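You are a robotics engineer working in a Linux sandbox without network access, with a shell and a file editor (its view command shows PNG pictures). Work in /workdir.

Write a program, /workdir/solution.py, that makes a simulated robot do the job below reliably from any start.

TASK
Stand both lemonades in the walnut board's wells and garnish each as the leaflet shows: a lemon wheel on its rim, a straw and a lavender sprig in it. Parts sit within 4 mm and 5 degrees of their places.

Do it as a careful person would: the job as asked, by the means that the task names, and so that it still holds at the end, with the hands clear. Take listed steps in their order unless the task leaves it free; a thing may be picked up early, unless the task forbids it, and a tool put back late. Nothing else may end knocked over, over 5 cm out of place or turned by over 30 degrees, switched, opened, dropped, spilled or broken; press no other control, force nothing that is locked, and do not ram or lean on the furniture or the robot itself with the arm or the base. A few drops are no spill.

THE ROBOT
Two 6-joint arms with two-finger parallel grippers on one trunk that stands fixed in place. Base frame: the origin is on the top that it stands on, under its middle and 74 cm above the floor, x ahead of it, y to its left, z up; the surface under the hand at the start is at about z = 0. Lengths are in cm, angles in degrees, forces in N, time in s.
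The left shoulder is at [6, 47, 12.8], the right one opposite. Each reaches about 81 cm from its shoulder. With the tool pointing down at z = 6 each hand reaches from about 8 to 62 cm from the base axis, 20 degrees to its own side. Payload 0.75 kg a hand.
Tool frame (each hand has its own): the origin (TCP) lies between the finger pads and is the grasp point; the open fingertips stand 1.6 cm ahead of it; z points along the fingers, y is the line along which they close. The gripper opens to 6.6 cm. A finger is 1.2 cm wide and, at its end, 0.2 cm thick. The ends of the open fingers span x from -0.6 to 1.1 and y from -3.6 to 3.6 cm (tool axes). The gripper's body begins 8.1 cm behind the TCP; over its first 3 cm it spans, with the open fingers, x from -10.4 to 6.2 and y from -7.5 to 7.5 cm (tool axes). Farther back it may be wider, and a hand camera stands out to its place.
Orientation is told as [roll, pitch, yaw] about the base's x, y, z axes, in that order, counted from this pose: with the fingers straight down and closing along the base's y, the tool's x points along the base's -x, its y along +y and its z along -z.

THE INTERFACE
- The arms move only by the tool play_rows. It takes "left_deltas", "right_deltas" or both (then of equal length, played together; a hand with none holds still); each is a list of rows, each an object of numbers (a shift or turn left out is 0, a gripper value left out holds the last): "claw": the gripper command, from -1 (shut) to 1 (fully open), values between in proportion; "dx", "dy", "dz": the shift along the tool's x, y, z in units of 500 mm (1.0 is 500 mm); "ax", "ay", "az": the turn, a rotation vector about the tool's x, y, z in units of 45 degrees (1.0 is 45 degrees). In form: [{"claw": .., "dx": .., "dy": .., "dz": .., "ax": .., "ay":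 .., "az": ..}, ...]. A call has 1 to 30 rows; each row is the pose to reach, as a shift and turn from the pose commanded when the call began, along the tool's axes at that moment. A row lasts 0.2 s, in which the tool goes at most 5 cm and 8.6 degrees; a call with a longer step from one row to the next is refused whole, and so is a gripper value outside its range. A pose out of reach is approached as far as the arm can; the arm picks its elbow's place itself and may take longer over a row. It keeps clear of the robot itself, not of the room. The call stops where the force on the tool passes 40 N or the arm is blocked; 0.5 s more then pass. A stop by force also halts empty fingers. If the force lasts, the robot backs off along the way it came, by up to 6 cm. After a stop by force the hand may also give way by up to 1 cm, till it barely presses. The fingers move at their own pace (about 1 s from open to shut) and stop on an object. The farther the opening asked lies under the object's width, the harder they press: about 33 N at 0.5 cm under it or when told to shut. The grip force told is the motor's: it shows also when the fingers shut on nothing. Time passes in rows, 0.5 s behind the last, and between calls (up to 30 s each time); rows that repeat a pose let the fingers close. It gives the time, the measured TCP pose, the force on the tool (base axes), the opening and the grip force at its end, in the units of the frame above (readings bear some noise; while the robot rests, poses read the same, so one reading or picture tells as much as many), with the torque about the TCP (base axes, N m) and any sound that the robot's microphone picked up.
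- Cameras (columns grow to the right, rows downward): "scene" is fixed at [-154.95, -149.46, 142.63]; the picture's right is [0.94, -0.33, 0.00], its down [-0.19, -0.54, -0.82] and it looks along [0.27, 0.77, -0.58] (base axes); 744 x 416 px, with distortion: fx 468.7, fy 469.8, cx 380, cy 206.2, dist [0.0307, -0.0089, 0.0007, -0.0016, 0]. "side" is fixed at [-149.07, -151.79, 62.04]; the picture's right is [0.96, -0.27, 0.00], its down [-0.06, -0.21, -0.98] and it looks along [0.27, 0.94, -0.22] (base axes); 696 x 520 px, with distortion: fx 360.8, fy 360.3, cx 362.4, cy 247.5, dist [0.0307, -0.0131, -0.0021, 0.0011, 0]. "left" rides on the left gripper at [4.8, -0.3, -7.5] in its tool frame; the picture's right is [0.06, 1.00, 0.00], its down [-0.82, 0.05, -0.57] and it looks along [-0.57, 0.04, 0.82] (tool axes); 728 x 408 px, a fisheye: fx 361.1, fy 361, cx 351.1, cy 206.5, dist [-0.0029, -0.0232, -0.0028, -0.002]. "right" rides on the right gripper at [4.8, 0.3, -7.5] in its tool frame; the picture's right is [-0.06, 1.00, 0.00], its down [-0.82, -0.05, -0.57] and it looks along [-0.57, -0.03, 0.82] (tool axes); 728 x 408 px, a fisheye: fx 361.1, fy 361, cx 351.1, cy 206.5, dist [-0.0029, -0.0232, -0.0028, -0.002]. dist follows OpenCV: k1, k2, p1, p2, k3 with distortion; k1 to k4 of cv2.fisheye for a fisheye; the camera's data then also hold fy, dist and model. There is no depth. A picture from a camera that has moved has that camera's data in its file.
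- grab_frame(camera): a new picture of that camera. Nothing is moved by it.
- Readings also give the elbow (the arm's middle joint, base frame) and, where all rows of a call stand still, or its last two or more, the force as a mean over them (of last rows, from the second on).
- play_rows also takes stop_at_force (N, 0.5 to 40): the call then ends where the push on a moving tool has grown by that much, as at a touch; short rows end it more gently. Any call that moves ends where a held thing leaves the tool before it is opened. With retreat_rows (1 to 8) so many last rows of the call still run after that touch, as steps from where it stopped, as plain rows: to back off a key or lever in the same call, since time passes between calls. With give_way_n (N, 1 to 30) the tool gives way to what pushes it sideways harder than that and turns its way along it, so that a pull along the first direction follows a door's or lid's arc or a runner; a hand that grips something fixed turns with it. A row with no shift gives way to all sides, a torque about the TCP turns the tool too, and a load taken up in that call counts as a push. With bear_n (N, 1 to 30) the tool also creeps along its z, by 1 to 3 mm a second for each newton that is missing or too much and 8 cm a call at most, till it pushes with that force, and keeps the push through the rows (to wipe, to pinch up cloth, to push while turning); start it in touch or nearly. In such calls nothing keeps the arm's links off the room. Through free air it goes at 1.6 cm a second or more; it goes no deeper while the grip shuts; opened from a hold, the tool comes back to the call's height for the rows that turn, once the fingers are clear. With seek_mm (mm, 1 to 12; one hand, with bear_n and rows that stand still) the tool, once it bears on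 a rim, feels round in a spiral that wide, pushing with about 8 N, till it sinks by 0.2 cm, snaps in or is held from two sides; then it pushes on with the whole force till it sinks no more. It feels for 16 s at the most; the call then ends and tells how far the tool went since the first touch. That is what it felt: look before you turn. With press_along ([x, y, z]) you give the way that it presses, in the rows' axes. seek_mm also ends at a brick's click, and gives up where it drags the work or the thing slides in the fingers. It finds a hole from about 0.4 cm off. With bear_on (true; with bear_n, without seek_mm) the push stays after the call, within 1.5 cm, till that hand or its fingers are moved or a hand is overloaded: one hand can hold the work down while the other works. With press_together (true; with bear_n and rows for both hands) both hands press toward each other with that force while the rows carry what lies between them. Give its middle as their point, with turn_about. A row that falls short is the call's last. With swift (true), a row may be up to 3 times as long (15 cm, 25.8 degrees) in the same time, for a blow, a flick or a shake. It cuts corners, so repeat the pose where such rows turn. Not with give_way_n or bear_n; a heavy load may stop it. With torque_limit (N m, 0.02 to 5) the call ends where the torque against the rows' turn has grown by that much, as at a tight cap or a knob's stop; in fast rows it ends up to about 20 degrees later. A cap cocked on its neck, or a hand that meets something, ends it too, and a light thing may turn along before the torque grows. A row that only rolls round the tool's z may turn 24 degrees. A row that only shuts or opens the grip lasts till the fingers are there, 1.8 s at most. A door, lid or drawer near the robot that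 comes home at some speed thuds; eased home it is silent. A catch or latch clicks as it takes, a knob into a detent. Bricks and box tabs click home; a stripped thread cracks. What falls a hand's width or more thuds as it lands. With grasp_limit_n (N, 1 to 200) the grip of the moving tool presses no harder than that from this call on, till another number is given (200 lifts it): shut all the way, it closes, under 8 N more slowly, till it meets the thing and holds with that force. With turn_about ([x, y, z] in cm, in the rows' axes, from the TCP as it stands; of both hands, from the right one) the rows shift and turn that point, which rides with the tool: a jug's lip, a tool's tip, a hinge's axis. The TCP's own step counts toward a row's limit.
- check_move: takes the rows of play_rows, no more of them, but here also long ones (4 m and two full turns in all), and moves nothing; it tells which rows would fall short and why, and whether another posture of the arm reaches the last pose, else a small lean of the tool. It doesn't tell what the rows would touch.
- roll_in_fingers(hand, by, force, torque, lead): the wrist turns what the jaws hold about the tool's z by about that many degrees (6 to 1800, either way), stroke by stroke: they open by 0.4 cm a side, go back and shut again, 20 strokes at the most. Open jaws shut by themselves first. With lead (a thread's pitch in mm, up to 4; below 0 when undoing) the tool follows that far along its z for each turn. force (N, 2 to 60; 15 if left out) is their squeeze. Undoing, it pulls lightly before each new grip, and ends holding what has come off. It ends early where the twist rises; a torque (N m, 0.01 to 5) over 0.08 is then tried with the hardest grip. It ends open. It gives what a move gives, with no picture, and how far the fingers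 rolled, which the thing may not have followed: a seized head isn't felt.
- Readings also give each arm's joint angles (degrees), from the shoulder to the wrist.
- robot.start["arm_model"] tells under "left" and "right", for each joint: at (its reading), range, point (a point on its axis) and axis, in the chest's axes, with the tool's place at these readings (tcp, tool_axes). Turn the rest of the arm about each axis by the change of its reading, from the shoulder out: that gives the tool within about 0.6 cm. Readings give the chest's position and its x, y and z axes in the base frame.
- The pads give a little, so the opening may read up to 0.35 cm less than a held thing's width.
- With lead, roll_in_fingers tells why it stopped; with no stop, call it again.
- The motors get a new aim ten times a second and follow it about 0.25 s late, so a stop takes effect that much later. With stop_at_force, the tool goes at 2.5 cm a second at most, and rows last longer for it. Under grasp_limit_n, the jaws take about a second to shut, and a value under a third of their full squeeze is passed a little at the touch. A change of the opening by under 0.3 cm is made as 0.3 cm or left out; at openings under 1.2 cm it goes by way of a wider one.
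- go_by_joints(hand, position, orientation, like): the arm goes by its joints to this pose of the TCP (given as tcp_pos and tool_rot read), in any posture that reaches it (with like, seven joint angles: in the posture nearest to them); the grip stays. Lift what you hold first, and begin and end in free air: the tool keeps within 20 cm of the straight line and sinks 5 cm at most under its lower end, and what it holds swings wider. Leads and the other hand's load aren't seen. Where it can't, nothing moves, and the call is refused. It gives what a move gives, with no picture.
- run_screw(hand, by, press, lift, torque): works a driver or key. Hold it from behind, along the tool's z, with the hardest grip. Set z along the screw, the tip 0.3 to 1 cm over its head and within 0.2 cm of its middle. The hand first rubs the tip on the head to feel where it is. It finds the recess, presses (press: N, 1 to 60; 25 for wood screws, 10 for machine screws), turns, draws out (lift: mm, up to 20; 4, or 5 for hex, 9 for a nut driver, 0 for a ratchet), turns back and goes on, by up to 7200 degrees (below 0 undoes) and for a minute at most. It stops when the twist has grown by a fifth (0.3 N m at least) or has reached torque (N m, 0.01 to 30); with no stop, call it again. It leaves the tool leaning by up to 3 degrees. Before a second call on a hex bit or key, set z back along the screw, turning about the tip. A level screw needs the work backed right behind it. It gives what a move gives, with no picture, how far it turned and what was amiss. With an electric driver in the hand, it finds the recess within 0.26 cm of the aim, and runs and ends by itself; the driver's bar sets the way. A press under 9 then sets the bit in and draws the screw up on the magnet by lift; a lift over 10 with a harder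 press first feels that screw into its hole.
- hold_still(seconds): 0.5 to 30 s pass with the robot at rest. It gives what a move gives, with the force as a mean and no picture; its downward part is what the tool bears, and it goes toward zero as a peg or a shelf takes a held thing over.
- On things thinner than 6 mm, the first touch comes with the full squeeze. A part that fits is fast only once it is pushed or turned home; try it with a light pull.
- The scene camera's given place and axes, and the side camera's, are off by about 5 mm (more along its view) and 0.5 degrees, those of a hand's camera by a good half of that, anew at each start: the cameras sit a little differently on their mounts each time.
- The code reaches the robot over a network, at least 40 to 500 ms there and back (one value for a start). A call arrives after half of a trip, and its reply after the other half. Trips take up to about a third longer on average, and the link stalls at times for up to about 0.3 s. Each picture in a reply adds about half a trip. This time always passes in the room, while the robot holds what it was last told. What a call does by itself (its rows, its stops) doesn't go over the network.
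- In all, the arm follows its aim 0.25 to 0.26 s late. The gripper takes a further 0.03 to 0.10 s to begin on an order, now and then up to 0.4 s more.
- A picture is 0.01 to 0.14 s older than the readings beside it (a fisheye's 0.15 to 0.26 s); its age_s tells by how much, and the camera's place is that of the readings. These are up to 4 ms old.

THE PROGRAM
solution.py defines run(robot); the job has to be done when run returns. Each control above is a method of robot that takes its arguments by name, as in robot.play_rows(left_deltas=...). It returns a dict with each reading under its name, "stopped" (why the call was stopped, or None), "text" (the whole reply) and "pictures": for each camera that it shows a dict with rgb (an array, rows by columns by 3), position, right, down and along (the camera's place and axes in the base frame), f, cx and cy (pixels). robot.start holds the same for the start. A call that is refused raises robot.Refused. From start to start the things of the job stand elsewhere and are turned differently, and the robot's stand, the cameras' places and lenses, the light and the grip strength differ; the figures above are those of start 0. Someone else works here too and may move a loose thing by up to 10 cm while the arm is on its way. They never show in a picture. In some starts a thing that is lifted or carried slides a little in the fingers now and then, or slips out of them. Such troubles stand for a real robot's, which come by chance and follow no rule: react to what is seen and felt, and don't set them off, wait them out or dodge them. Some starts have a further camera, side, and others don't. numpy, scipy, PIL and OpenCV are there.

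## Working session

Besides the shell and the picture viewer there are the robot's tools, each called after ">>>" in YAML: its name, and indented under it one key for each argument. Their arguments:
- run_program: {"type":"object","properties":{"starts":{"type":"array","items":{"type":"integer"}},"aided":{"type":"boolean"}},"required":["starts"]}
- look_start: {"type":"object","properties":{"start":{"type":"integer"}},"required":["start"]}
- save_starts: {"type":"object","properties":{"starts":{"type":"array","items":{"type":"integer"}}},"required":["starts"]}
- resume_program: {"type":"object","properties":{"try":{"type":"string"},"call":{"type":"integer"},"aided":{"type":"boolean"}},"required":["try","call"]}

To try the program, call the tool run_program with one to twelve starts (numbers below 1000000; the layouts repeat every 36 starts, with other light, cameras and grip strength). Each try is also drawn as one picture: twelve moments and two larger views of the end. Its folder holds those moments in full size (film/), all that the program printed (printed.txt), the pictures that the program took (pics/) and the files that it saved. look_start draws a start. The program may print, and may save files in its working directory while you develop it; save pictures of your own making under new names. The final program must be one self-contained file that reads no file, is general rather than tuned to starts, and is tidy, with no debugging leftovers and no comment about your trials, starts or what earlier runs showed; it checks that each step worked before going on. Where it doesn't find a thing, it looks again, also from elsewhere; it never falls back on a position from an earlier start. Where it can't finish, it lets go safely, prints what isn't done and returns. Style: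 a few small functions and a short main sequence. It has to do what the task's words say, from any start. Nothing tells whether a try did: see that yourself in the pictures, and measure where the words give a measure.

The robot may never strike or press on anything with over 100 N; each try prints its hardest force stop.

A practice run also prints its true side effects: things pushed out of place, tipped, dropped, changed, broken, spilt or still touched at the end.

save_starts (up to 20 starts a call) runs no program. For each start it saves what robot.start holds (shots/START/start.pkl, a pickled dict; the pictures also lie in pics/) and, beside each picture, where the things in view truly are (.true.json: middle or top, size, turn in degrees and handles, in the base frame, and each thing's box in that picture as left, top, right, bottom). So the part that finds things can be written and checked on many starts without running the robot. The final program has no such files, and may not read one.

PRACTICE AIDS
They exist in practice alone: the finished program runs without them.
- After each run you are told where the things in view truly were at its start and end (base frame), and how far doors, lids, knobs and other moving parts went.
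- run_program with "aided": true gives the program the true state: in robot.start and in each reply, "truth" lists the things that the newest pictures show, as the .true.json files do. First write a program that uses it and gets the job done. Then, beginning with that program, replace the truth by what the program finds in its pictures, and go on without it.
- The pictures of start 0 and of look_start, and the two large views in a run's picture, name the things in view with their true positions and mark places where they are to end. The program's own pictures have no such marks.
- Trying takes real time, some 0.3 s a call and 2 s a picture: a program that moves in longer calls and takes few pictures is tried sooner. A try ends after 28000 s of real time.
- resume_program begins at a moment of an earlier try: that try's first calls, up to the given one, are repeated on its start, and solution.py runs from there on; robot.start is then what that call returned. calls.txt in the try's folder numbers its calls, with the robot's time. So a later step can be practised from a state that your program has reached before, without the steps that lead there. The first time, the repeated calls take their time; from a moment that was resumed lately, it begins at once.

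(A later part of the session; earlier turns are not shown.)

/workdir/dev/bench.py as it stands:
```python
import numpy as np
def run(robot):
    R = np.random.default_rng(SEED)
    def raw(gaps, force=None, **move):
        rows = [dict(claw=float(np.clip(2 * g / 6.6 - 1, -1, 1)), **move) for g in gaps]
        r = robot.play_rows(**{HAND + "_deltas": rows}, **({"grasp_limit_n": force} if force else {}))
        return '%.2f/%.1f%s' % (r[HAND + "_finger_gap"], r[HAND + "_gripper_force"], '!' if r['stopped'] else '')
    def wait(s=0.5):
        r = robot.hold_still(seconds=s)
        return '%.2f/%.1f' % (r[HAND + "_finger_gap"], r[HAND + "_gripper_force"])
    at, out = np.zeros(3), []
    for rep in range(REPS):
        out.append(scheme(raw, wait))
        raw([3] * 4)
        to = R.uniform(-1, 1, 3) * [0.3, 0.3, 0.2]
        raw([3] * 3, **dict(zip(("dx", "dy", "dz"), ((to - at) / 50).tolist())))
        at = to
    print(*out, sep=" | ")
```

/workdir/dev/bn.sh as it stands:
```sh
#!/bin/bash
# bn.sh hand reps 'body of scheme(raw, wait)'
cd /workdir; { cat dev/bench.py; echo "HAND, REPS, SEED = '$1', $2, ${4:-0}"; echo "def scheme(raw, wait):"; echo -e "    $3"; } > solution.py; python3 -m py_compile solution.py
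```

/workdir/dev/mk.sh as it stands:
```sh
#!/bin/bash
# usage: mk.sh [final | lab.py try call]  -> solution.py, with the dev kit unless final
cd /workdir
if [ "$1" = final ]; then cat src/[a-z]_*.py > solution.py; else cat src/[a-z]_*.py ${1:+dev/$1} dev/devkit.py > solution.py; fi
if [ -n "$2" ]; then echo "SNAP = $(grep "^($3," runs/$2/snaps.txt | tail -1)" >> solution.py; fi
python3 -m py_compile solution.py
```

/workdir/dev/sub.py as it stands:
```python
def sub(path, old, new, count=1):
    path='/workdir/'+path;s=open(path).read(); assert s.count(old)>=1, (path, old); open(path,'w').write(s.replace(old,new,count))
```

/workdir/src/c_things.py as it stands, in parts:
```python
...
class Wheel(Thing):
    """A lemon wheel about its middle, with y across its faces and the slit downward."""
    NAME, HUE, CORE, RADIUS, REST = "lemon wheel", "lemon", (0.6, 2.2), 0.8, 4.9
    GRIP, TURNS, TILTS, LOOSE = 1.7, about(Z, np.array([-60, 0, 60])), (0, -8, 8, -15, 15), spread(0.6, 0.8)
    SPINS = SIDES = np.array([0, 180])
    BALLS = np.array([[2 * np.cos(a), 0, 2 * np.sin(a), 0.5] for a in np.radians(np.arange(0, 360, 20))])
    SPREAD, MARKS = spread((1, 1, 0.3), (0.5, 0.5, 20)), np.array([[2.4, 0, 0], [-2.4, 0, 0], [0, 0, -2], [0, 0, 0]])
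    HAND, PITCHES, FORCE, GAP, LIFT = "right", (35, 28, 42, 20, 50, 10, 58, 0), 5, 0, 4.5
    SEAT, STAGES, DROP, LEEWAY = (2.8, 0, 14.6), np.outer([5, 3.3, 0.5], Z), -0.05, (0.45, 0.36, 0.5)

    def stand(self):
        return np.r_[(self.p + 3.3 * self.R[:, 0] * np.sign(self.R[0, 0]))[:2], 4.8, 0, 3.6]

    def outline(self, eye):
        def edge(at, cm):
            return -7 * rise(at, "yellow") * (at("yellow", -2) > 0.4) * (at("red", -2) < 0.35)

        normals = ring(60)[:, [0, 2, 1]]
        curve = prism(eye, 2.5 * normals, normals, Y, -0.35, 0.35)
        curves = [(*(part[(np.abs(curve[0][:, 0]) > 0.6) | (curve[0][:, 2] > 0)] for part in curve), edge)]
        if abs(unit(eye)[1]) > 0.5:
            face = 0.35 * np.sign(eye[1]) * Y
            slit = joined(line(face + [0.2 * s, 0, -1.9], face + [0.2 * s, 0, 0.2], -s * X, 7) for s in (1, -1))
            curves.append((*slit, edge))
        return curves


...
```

```bash
cd /workdir && ls runs | wc -l; ls runs/047_start30; head -c 600 runs/047_start30/printed.txt; grep -l "grip" runs/04[0-7]*/printed.txt | head -3; cat dev/devkit.py | head -80
```

```text
168
calls.txt
film.png
out.txt
printed.txt
rec.pkl
solution.py


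# ======== development only
import pickle, time, traceback, io, builtins
np.set_printoptions(precision=2, suppress=True, linewidth=200)
OUT, REC, PICS, CTX, LIMIT = [], [], [], {'t': 0}, 2300
KEY = {'walnut': 'Board', 'slim': 'Glass', 'slit': 'Wheel', 'copper': 'Straw', 'cut': 'Sprig', 'white': 'vase', 'bamboo': 'holder', 'steel': 'dish'}
MID = dict(Board=.85, Glass=7.5, Wheel=0, Straw=10, Sprig=11.5)
def say(*a):
    s = io.StringIO(); builtins.print(*a, file=s); OUT.append('%4d %5.0f p%-3d ' % (CTX.get('n', 0), CTX.get('t', 0), len(PICS)) + s.getvalue().rstrip())
    open('out.txt', 'a').write(OUT[-1] + '\n')
def print(*a):
    say('**', *a)
class Spy:
    def __init__(s, robot): s.robot, s.start, s.Refused = robot, robot.start, robot.Refused
    def __getattr__(s, name):
        def call(**kw):
            r = getattr(s.robot, name)(**kw); CTX['n'] = CTX.get('n', 0) + 1
            if 'time_s' in r: CTX['t'] = r['time_s']
            if CTX['t'] > LIMIT: raise RuntimeError('time cap')
            if name == 'grab_frame':
                pic = r['pictures'][kw['camera']]; pic['k'], pic['hand'] = len(PICS), kw['camera']
                PICS.append(dict({k: v for k, v in pic.items() if k != 'rgb'}, truth=r.get('truth'), call=CTX['n']))
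                for t in r.get('truth') or []:
                    if 'board' in t['name']: CTX['board'] = t
            odd = {k: v for k, v in r.items() if v and ('reach' in k or 'sound' in k or 'short' in k or k == 'stopped' or 'heard' in k or 'micro' in k)}
            if odd and (name != 'check_move' or 'meet the' in r['text']): say('!!', name, str(list(odd.values()))[-130:] if name != 'check_move' else '')
            return r
        return call
def gauge():
    b, t = CTX['cell'].board, CTX.get('board')
    if b is None or t is None: return None
    a = wrap(bearing(b.R[:, 0]) - t['yaw'], 0, 180); R = about(Z, a)
    return a, R, np.r_[b.p[:2], 0] - R @ np.r_[t['centre'][:2], 0]
def vs_truth(thing, views, g=None):
    name = type(thing).__name__; m = thing.place(MID[name] * Z); g = g or gauge()
    tilt = angle_between(thing.R[:, 2], Z)
    T = [t for v in sorted(views, key=lambda v: -v.picture.get('k', -1))[:3] for t in (PICS[v.picture['k']]['truth'] or []) if KEY.get(t['name'].split()[0]) == name]
    s = f'{name} at {m} tilt {tilt:.2f}' + (' yaw %.1f' % wrap(bearing(thing.R[:, 0]), 90, 180) if name == 'Wheel' else '')
    if not T or not g: return s
    t = min(T, key=lambda t: np.linalg.norm(g[1] @ t['centre'] + g[2] - m).round(0))
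    return s + f" | err {m - g[1] @ t['centre'] - g[2]} true tilt {t['tilt']}" + (' yawerr %.1f' % wrap(bearing(thing.R[:, 0]) - t['yaw'] - g[0], 0, 180) if name == 'Wheel' else '')
def _vd(v): return dict(k=v.picture.get('k'), tool=v.tool, p=v.p, R=v.R, gap=v.gap)
def _td(t): return type(t).__name__, t.p, t.R
_measure = measure
def measure(views, things, spreads, *a):
    fit = _measure(views, things, spreads, *a); CTX['fit'] = fit
    if CTX.get('tag'):
        CTX['last'] = dict(tag=CTX['tag'], call=CTX.get('n'), views=[_vd(v) for v in views], things=[_td(t) for t in things], spreads=spreads, reaches=a, gauge=gauge(), out=[_td(t) for t in fit.things])
    return fit
def _spied(name, f, before=None, after=None):
    def g(*a, **k):
        old = CTX.get('tag'); CTX['tag'] = name
        if before: before(*a, **k)
        r = None
        try:
            r = f(*a, **k); return r
        finally:
            if after: after(r, *a, **k)
            CTX['tag'] = old
    return g
def _report(name):
    def after(r, *a, **k):
        fit = CTX['fit']; REC.append(CTX['last']); n = len(fit.views)
        sd = np.sqrt(np.diag(fit.covariance))[6 * n:6 * n + 6]
        say(f'  {name} #{len(REC) - 1}', vs_truth(fit.things[0], fit.views), '| q', ' '.join('/'.join('%d:%d' % x for x in zip(h, s)) for h, s in zip(fit.hits.T, fit.shown.T)), 'sd %.2f %.2f' % (sd[:3].max(), sd[3:5].max()))
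    return after
def _state(a): return f"{a.hand} {a.pose} F {a.reply[a.hand + '_ft_force']} gap {a.gap}"
def _stock(r, cell, *a, **k):
    for t in cell.stock:
        say('  stock', vs_truth(t, [SimpleNamespace(picture=p) for p in PICS if any(KEY.get(x['name'].split()[0]) == type(t).__name__ for x in p['truth'] or [])][-3:]))
    CTX['ready'] = dict(call=CTX.get('n'), board=_td(cell.board), stock=[_td(t) for t in cell.stock], cal={h: (a.calibration, a.mount, a.given_mount) for h, a in cell.arms.items()})
sight = _spied('sight', sight, after=_report('sight'))
compare = _spied('compare', compare, after=_report('compare'))
get_ready = _spied('ready', get_ready, after=_stock)
advance = _spied("advance", advance, before=lambda cell, kind, well: (snap(cell), say("ADVANCE", kind.__name__, well, {k.__name__[:3] + str(w): int(v) for (k, w), v in cell.verdicts.items() if not v})))
for _n in ('pick', 'place', 'put_back', 'inspect', 'search', 'find_board', 'survey', 'recover'):
    globals()[_n] = _spied(_n, globals()[_n], before=lambda *a, _n=_n, **k: say(' ' + _n.upper()))
def _plumb(r, cell, views, stick):
    fit = CTX['fit']; REC.append(dict(CTX['last'], raw=[_vd(v) for v in views], own=[_vd(v.companion) for v in views], stick=_td(stick), board=_td(cell.board), lags=[v.lag for v in views])); sd = np.sqrt(np.diag(fit.covariance))[6 * len(fit.views) + 2:][:3]
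```

```bash
cd /workdir && sed -n 80,120p dev/devkit.py | cut -c1-250; grep -h -i "grip.*wheel\|gripped" runs/0[34]*/out.txt | head -5; grep -h -i "grip" runs/047_start30/out.txt | head -20
```

```text
    fit = CTX['fit']; REC.append(dict(CTX['last'], raw=[_vd(v) for v in views], own=[_vd(v.companion) for v in views], stick=_td(stick), board=_td(cell.board), lags=[v.lag for v in views])); sd = np.sqrt(np.diag(fit.covariance))[6 * len(fit.views) + 
    say(f'  plumb #{len(REC) - 1}', vs_truth(r, views) if r else '', 'coarse', np.degrees(stick.R[:2, 2]), 'fine', np.degrees(fit.things[0].R[:2, 2]), 'sd', sd, 'q', '/'.join('%d:%d' % x for x in zip(fit.hits[:, 0], fit.shown[:, 0])), fit.hits[:, 1:]
plumb = _spied('plumb', plumb, after=_plumb)
slide = _spied('slide', slide, after=lambda r, held, a, b: (r is None or abs(r) > .02) and say('  slide', r, 'pics', a.picture['k'], b.picture['k']))
in_place = _spied('in_place', in_place, after=lambda r, cell, t, w: say('  in_place', type(t).__name__, w, 'YES' if r else 'NO', (t.place(t.marks().mean(0)) - cell.seat(type(t), w).place(t.marks().mean(0))) @ cell.board.R))
def _truth_of(t, k):
    T = [x for x in PICS[k]['truth'] or [] if KEY.get(x['name'].split()[0]) == type(t).__name__]; g = gauge()
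    if not T or not g: return ''
    m = t.place(MID[type(t).__name__] * Z); x = min(T, key=lambda x: np.linalg.norm(g[1] @ x['centre'] + g[2] - m))
    return f"believed-true {m - g[1] @ x['centre'] - g[2]} true z {x['centre'][2]} tilt {x['tilt']}"
def _release(cell, arm):
    t = arm.held.carried(*arm.tool); REC.append(dict(tag='release', views=[], thing=_td(t), k=len(PICS) - 1, q=arm.q, tool=arm.tool, hand=arm.hand, call=CTX['n'], placed={(k.__name__, w): _td(x) for (k, w), x in cell.placed.items()}, gap=arm.gap, N=a
    say('  RELEASE', type(t).__name__, arm.hand, 'lean', np.degrees(t.R[:2, 2]), _truth_of(t, -1))
risk_of = _spied('risk', risk_of, after=lambda r, *a: CTX.setdefault('risks', []).append(round(float(r), 1)))
stand_in = _spied('stand_in', stand_in, before=lambda *a: CTX.update(risks=[]), after=lambda *a: say('  risks', CTX['risks']))
def _drift(r, held, h, a, b):
    if abs(h - held.GRIP + 2.2) < .01:
        y = unit(a.tool[1][:, 1] * [1, 1, 0]); t = held.carried(*b.tool); REC.append(dict(tag='drift', views=[_vd(a), _vd(b)], held=_td(held), call=CTX['n'], gauge=gauge(), placed={(k.__name__, w): _td(x) for (k, w), x in CTX['cell'].placed.items()})
        say('  BALANCE', r, 'moved %.2f' % (r[0] + (b.tool[0] - a.tool[0]) @ y), 'gaps', a.gap, b.gap, 'pics', a.picture['k'], b.picture['k'], _truth_of(t, -2), '|', _truth_of(t, -1))
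drift = _spied('drift', drift, after=_drift)
let_go = _spied('let_go', let_go, before=_release)
_grip = Arm.grip
def _spy_grip(s, *gaps, **k):
    _grip(s, *gaps, **k)
    if k or len(gaps) > 2: say('  grip', 0 if k else gaps[-1], _state(s), 'N', s.reply[s.hand + '_gripper_force'])
Arm.grip = _spy_grip
_settle = Arm.settle
def _spy_settle(s, goal, *a, **k):
    n = CTX['n']; r = _settle(s, goal, *a, **k); p, R = s.tool
    say('   settle', CTX['n'] - n, p - goal[:3], turned_by(R @ axes_of(goal).T), 'F', s.reply[s.hand + '_ft_force']); return r
Arm.settle = _spy_settle
_Cell_init = Cell.__init__
def _spy_init(s, robot): _Cell_init(s, robot); CTX['cell'] = s
Cell.__init__ = _spy_init
_run = run
if "lab" in globals(): _run = lambda robot: lab(restore(robot))
def run(robot):
    t0 = time.time(); c0 = time.process_time()
    try:
        _run(Spy(robot)); say('JOB END')
        if 'extra' in globals(): extra(CTX['cell'])
 409   770 p34  GRIP Wheel 3 0 1.5 0.59/3.3 0.59/4.3
 412   777 p34  GRIP Wheel 3 0 3 0.47/2.8 0.47/3.6
 415   784 p34  GRIP Wheel 3 0 4 0.43/4.4 0.43/4.7
 418   791 p34  GRIP Wheel 3 0 5 0.39/6.4 0.39/6.8
 421   798 p34  GRIP Wheel 3.1 0 3 0.39/12.6 0.39/12.4
 144   291 p29  GRIP Sprig 3 0 1 0.83/24.1 0.83/24.8
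 147   298 p29  GRIP Sprig 3 0 1.5 0.90/4.2 0.90/3.8
 150   304 p29  GRIP Sprig 3 0 2 0.90/3.7 0.90/4.3
 153   310 p29  GRIP Sprig 2.9 0 1 1.04/0.5 1.04/0.6
 156   316 p29  GRIP Sprig 2.9 0 2 0.79/23.7 0.83/23.2
 159   322 p29  GRIP Sprig 2.8 0 2 0.94/2.6 0.94/2.9
 162   328 p29  GRIP Sprig 1.75 0 1 0.86/11.5 0.86/11.8
 165   333 p29  GRIP Sprig 1.75 0 2 0.79/23.5 0.79/23.5
 168   339 p29  GRIP Sprig 3 0.75 200 0.86/13.5 0.86/14.2
 171   344 p29  GRIP Sprig 3 0.68 200 0.83/15.0 0.83/16.3
 174   350 p29  GRIP Sprig 1.75 0.75 200 0.83/15.0 0.83/14.7
 177   356 p29  GRIP Sprig 3 0.75 8 0.86/13.1 0.86/12.6
 180   362 p29  GRIP Sprig 3 0.75 15 0.86/11.1 0.86/11.1
 185   371 p29  GRIP Sprig 3 0 1 0.90/3.4 0.90/2.8
 188   378 p29  GRIP Sprig 3 0 1.5 0.90/3.8 0.90/3.3
 191   384 p29  GRIP Sprig 3 0 2 0.90/4.5 0.90/4.3
 194   390 p29  GRIP Sprig 2.9 0 1 1.01/0.2 1.01/0.4
 197   396 p29  GRIP Sprig 2.9 0 2 0.86/11.6 0.86/11.2
 200   403 p29  GRIP Sprig 2.8 0 2 0.90/4.6 0.90/4.1
 203   408 p29  GRIP Sprig 1.75 0 1 0.79/23.4 0.79/23.2
```

```bash
cd /workdir && for f in runs/0[2-4]*/out.txt; do awk '/ADVANCE/{k=$5} /grip 0 /{if(k=="Wheel"){for(i=1;i<=NF;i++){if($i=="gap")g=$(i+1)}; printf "%s/%s ", g, $NF; n++}} END{if(n)print FILENAME}' $f; done; grep -h "GRIP Wheel" runs/*/out.txt | awk '{print $6,$7,$8,$9,$10}' | tr '\n' '|' | cut -c1-3000
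```

```text
0.5/0.5 0.5/0.5 runs/021_start0/out.txt
0.54/0.54 0.0/0.0 0.0/0.0 0.0/0.0 0.0/0.0 0.0/0.0 0.0/0.0 runs/021_start1/out.txt
0.62/0.62 0.62/0.62 runs/021_start2/out.txt
0.62/0.62 0.0/0.0 0.9/0.9 0.87/0.87 runs/021_start3/out.txt
0.55/0.55 0.55/0.55 runs/021_start4/out.txt
0.46/0.46 0.44/0.44 runs/021_start7/out.txt
0.48/0.48 0.37/0.37 runs/021_start8/out.txt
0.54/0.54 0.51/0.51 runs/028_start1/out.txt
0.41/0.41 0.66/0.66 0.6/0.6 runs/028_start13/out.txt
0.53/0.53 0.42/0.42 1.29/1.29 1.34/1.34 1.29/1.29 1.34/1.34 1.37/1.37 0.34/0.34 runs/028_start14/out.txt
0.5/0.5 0.65/0.65 0.5/0.5 0.5/0.5 1.25/1.25 runs/028_start16/out.txt
0.49/0.49 0.65/0.65 1.4/1.4 1.4/1.4 1.4/1.4 1.4/1.4 1.36/1.36 runs/028_start17/out.txt
0.54/0.54 0.56/0.56 0.47/0.47 runs/028_start18/out.txt
0.51/0.51 0.47/0.47 0.47/0.47 runs/028_start20/out.txt
0.58/0.58 0.53/0.53 runs/028_start21/out.txt
0.52/0.52 0.55/0.55 runs/028_start4/out.txt
0.51/0.51 0.62/0.62 0.66/0.66 runs/028_start5/out.txt
0.61/0.61 runs/030_start1/out.txt
0.51/0.51 runs/030_start15/out.txt
0.58/0.58 0.61/0.61 runs/030_start22/out.txt
0.53/0.53 0.67/0.67 runs/030_start23/out.txt
0.55/0.55 0.62/0.62 runs/030_start25/out.txt
0.42/0.42 0.65/0.65 runs/030_start26/out.txt
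0.64/0.64 0.62/0.62 runs/030_start27/out.txt
0.48/0.48 0.58/0.58 runs/030_start29/out.txt
0.5/0.5 0.54/0.54 0.65/0.65 runs/030_start30/out.txt
0.42/0.42 runs/030_start31/out.txt
0.63/0.63 runs/030_start32/out.txt
0.47/0.47 0.6/0.6 runs/030_start33/out.txt
0.61/4.9 0.61/8.1 runs/043_start1/out.txt
0.6/12.2 0.6/12.5 runs/043_start11/out.txt
0.56/6.1 0.51/5.2 runs/043_start15/out.txt
0.62/10.9 0.66/5.1 runs/043_start2/out.txt
0.55/7.7 0.47/7.0 runs/043_start20/out.txt
0.55/6.1 0.42/4.6 runs/043_start26/out.txt
0.42/6.1 0.45/6.4 runs/043_start31/out.txt
0.63/10.0 0.59/10.9 runs/043_start32/out.txt
0.53/5.9 0.53/6.6 runs/043_start34/out.txt
0.43/7.1 0.63/6.8 runs/043_start35/out.txt
0.51/5.9 0.51/5.4 runs/043_start5/out.txt
0.55/5.5 0.63/6.7 runs/043_start8/out.txt
0.54/4.6 0.48/5.6 runs/045_start1/out.txt
0.48/5.8 0.62/6.0 runs/045_start15/out.txt
0.54/5.5 0.65/6.9 runs/045_start19/out.txt
0.51/5.5 0.47/7.2 runs/045_start20/out.txt
0.45/6.9 0.47/6.7 runs/045_start26/out.txt
0.25/32.4 0.43/6.8 runs/045_start30/out.txt
0.25/32.9 0.42/3.7 runs/045_start31/out.txt
0.63/8.5 0.63/7.6 runs/045_start32/out.txt
0.49/7.4 0.48/5.6 runs/045_start34/out.txt
0.51/5.5 0.51/6.8 runs/045_start5/out.txt
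0.46/4.2 0.46/6.5 runs/045_start7/out.txt
0.44/5.4 0.44/4.8 runs/045_start8/out.txt
3 0 1.5 0.59/3.3 0.59/4.3|3 0 3 0.47/2.8 0.47/3.6|3 0 4 0.43/4.4 0.43/4.7|3 0 5 0.39/6.4 0.39/6.8|3.1 0 3 0.39/12.6 0.39/12.4|2.9 0 3 0.43/3.3 0.43/3.2|3 0 1.5 0.43/4.0 0.43/3.5|3 0 3 0.43/5.1 0.43/5.5|3 0 4 0.43/5.4 0.43/5.6|3 0 5 0.39/7.0 0.39/7.4|3.1 0 3 0.39/12.4 0.39/12.6|2.9 0 3 0.43/3.1 0.43/3.5|3 0 1.5 0.43/4.1 0.43/3.8|3 0 3 0.43/5.7 0.43/5.1|3 0 4 0.43/5.5 0.43/4.9|3 0 5 0.39/7.0 0.39/7.3|3.1 0 3 0.39/12.8 0.39/12.4|2.9 0 3 0.43/3.4 0.43/3.1|3 0 1.5 0.43/4.1 0.43/4.3|3 0 3 0.43/5.4 0.43/5.1|3 0 4 0.43/5.4 0.43/5.3|3 0 5 0.39/6.7 0.39/7.1|3.1 0 3 0.39/12.4 0.39/12.3|2.9 0 3 0.43/3.2 0.43/3.3|3 0 1.5 0.68/2.3 0.68/2.4|3 0 3 0.68/3.0 0.68/2.6|3 0 4 0.40/2.9 0.40/3.3|3 0 5 0.32/7.5 0.32/7.1|3.1 0 3 0.32/5.6 0.32/5.4|2.9 0 3 0.32/5.3 0.32/5.4|3 0 1.5 0.32/3.5 0.32/4.4|3 0 3 0.32/4.9 0.32/5.2|3 0 4 0.32/4.2 0.32/5.2|3 0 5 0.29/7.3 0.29/7.4|3.1 0 3 0.32/5.5 0.32/5.7|2.9 0 3 0.32/5.7 0.32/5.6|3 0 1.5 0.32/3.6 0.32/4.3|3 0 3 0.32/4.6 0.32/5.1|3 0 4 0.32/5.1 0.32/4.9|3 0 5 0.29/7.8 0.29/8.1|3.1 0 3 0.32/5.3 0.32/5.6|2.9 0 3 0.32/5.4 0.32/4.9|3 0 1.5 0.32/3.5 0.32/3.7|3 0 3 0.32/4.7 0.32/4.5|3 0 4 0.32/4.9 0.32/4.0|3 0 5 0.29/7.6 0.29/7.3|3.1 0 3 0.32/5.2 0.32/5.3|2.9 0 3 0.32/5.4 0.32/5.8|
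```

```bash
cd /workdir && dev/bn.sh right 10 'return " ".join([raw([0.35]*8, 2.5), wait(5)])' 2
```

```text
(no output)
```

>>> resume_program:
  try: "048_start48"
  call: 442

```text
start 48: the program ran to its end; ended at 921 s after 40 calls; force stops 0; side effects: gn wheel2 broken; picture: runs/084_start48/film.png
truly, at the start (base frame, cm): walnut serving board middle [17.1, 1.6, 0.9], turned -90.0 degrees; slim lemonade glass middle [7.5, 19.5, 7.5], turned -81.0 degrees; slit lemon wheel middle [10.1, -20.3, 3.2], turned 12.0 degrees; copper straw middle [25.5, -18.9, 10.6], turned -81.0 degrees; cut lavender sprig middle [27.4, 18.3, 11.2], turned -85.0 degrees; slim lemonade glass middle [17.9, 20.7, 7.5], turned -66.0 degrees; slit lemon wheel middle [11.2, -25.8, 3.2], turned 12.0 degrees; copper straw middle [26.3, -24.4, 10.6], turned -81.0 degrees; cut lavender sprig middle [25.8, 30.3, 11.2], turned -110.0 degrees; white bud vase middle [26.5, 20.7, 3.5], turned -84.0 degrees; leaflet middle [46.9, 0.6, 13.3], turned -104.0 degrees; bamboo straw holder middle [25.9, -21.6, 2.5], turned -81.0 degrees; white bud vase middle [25.5, 32.9, 3.5], turned -108.0 degrees; steel garnish dish middle [13.9, -22.4, 1.8], turned -78.0 degrees
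truly, at the end (base frame, cm): walnut serving board middle [17.1, 1.6, 0.9], turned -90.0 degrees; slim lemonade glass middle [16.9, -4.5, 8.3], turned -87.0 degrees; slit lemon wheel middle [17.2, 10.2, 15.4], turned 92.0 degrees; copper straw middle [25.5, -18.9, 10.6], turned -81.0 degrees; cut lavender sprig middle [27.1, 18.2, 11.2], turned -84.0 degrees; slim lemonade glass middle [17.2, 7.5, 8.3], turned -95.0 degrees; slit lemon wheel middle [11.2, -25.6, 3.2], turned 13.0 degrees; copper straw middle [26.3, -24.4, 10.6], turned -81.0 degrees; cut lavender sprig middle [25.9, 30.3, 11.2], turned -111.0 degrees; steel garnish dish middle [13.9, -22.4, 1.8], turned -78.0 degrees; bamboo straw holder middle [25.9, -21.6, 2.5], turned -81.0 degrees; white bud vase middle [25.5, 32.9, 3.5], turned -108.0 degrees; white bud vase middle [26.5, 20.7, 3.5], turned -84.0 degrees; leaflet middle [46.9, 0.6, 13.3], turned -104.0 degrees
0.70/2.4 0.70/2.8 | 0.68/2.6 0.68/2.8 | 0.65/4.6 0.65/3.8 | 0.65/4.8 0.65/4.8 | 0.46/3.7 0.46/3.8 | 0.27/28.0! 0.24/27.3 | 0.43/0.0 0.43/0.2 | 0.43/0.0 0.43/0.2 | 0.43/0.1 0.43/0.0 | 0.41/0.0 0.41/0.1
```

```bash
cd /workdir && cp old/final_A.py solution.py
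```

```text
(no output)
```

```bash
cd /workdir && cat dev/sub.py && python3 - <<'E'
import sys; sys.path.insert(0,'dev')
from sub import sub
sub('c_things.py','(35, 28, 42, 20, 50, 10, 58, 0), 5, 0, 4.5','(35, 28, 42, 20, 50, 10, 58, 0), 2, 0, 4.5')
E
grep -n "58, 0), " src/c_things.py; dev/mk.sh final && (timeout 500 python3 dev/smoke.py 21 22 & timeout 500 python3 dev/smoke.py 23 27; wait); cp solution.py old/final_B.py; df -h /workdir | tail -1
```

```text
def sub(path, old, new, count=1):
    path='/workdir/'+path;s=open(path).read(); assert s.count(old)>=1, (path, old); open(path,'w').write(s.replace(old,new,count))
160:    HAND, PITCHES, FORCE, GAP, LIFT = "right", (35, 28, 42, 20, 50, 10, 58, 0), 5, 0, 4.5
23 | placed 8 ok 8 setbacks 0 t 946 calls 646 pics 184 cpu 50 | glass w0 z12.2 apart 35 dist [30, 29] elev [22, 19] [1.0, 1.0] | lavend w1 z24.2 apart 15 dist [22, 22] elev [-1, 11] [1.0, 1.0] | lavend w0 z24.2 apart 17 dist [26, 27] elev [13, 4] [1.0, 1.0]
21 | placed 8 ok 8 setbacks 0 t 975 calls 646 pics 184 cpu 54 | lavend w1 z24.2 apart 23 dist [19, 24] elev [-24, -17] [1.0, 1.0] | lavend w0 z24.2 apart 153 dist [27, 16] elev [11, -12] [1.0, 0.9]
27 | placed 8 ok 8 setbacks 0 t 972 calls 648 pics 184 cpu 48 | glass w0 z12.2 apart 29 dist [17, 21] elev [14, 13] [1.0, 1.0] | lavend w1 z24.2 apart 33 dist [20, 19] elev [-10, -9] [1.0, 1.0] | lemon  w0 z17.1 apart 34 dist [21, 16] elev [15, 17] [1.0, 1.0] | straw w0 z20.3 apart 28 dist [23, 19] elev [5, 5] [1.0, 1.0] | lavend w0 z23.6 apart 29 dist [23, 19] elev [-2, -4] [1.0, 1.0] | lemon  w1 z17.1 apart 34 dist [21, 27] elev [38, 11] [1.0, 1.0]
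22 | placed 8 ok 8 setbacks 0 t 980 calls 648 pics 184 cpu 51 | straw w1 z20.9 apart 34 dist [23, 21] elev [1, -4] [1.0, 1.0] | lavend w0 z24.2 apart 32 dist [18, 15] elev [-22, -2] [1.0, 1.0]
/dev/vda        252G  2.6G   79G   4% /Traceback (most recent call last):
  File "<stdin>", line 3, in <module>
  File "/workdir/dev/sub.py", line 2, in sub
    path='/workdir/'+path;s=open(path).read(); assert s.count(old)>=1, (path, old); open(path,'w').write(s.replace(old,new,count))
                            ~~~~^^^^^^
FileNotFoundError: [Errno 2] No such file or directory: '/workdir/c_things.py'
```

```bash
cd /workdir && sed -i 's/(35, 28, 42, 20, 50, 10, 58, 0), 5, 0, 4.5/(35, 28, 42, 20, 50, 10, 58, 0), 2, 0, 4.5/' src/c_things.py && grep -n "58, 0), " src/c_things.py && dev/mk.sh final && cp solution.py old/final_B.py && diff old/final_A.py solution.py
```

```text
160:    HAND, PITCHES, FORCE, GAP, LIFT = "right", (35, 28, 42, 20, 50, 10, 58, 0), 2, 0, 4.5
391,394c391,394
<     To take it: the HAND, opened WIDE, leans by one of PITCHES and TILTS, comes from one of SPINS, shuts toward
<     GAP with FORCE and lifts it by LIFT; it may slide down by SLIDES. To set it: SEAT is the place of its origin
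<     (outward, back, up) from the middle of a glass's foot; the hand comes from one of SIDES, at their COSTS, halts
<     at STAGES off that place and lets go DROP above it; it has to end within LEEWAY.
---
>     To take it: the HAND, opened WIDE, leans by one of PITCHES and TILTS, comes from one of SPINS, at their HARMS,
>     shuts toward GAP with FORCE and lifts it by LIFT; it may slide down by SLIDES. To set it: SEAT is the place of its
>     origin (outward, back, up) from the middle of a glass's foot; the hand comes from one of SIDES, at their COSTS,
>     halts at STAGES off that place and lets go DROP above it; it has to end within LEEWAY.
397c397
<     WIDE, FORCE, TILTS, SLIDES, COSTS = 3.0, 200, [0], [0], 0
---
>     WIDE, FORCE, TILTS, SLIDES, HARMS, COSTS = 3.0, 200, [0], [0], 0, 0
504c504
<     HAND, PITCHES, FORCE, GAP, LIFT = "right", (35, 28, 42, 20, 50, 10, 58, 0), 5, 0, 4.5
---
>     HAND, PITCHES, FORCE, GAP, LIFT = "right", (35, 28, 42, 20, 50, 10, 58, 0), 2, 0, 4.5
571a572
>     The head bears a squeeze along its x or y, but not between the two.
575,576c576,577
<     TURNS, SIDES = about(Z, np.arange(0, 360, 60)) @ about(Y, 23), np.arange(216, 325, 6)
<     COSTS = ((SIDES - 270) / 15) ** 2
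---
>     TURNS, SIDES = about(Z, np.arange(0, 360, 60)) @ about(Y, 23) @ about(Z, -19), np.arange(216, 325, 6)
>     HARMS, COSTS = 5 * np.sin(np.radians(2 * Thing.SPINS)) ** 4, ((SIDES - 270) / 15) ** 2
1404c1405
<             for first, turned in stances(arm, met, thing, kind.SPINS, way, obstacles, whim):
---
>             for first, turned in stances(arm, met, thing, kind.SPINS, way, obstacles, whim, kind.HARMS):
1656a1658,1667
> def review(cell):
>     """Check all the garnish and mend what is amiss, until a round has needed no mending."""
>     setbacks = None
>     while setbacks != cell.setbacks:
>         setbacks = cell.setbacks.copy()
>         for kind, well in cell.sound(Wheel, Straw, Sprig):
>             cell.disturb(well, [kind])
>         assemble(cell)
> 
> 
1663,1665c1674
<         for well in (LEFT_WELL, RIGHT_WELL):
<             cell.disturb(well, (Wheel, Straw, Sprig))
<         assemble(cell)
---
>         review(cell)
```

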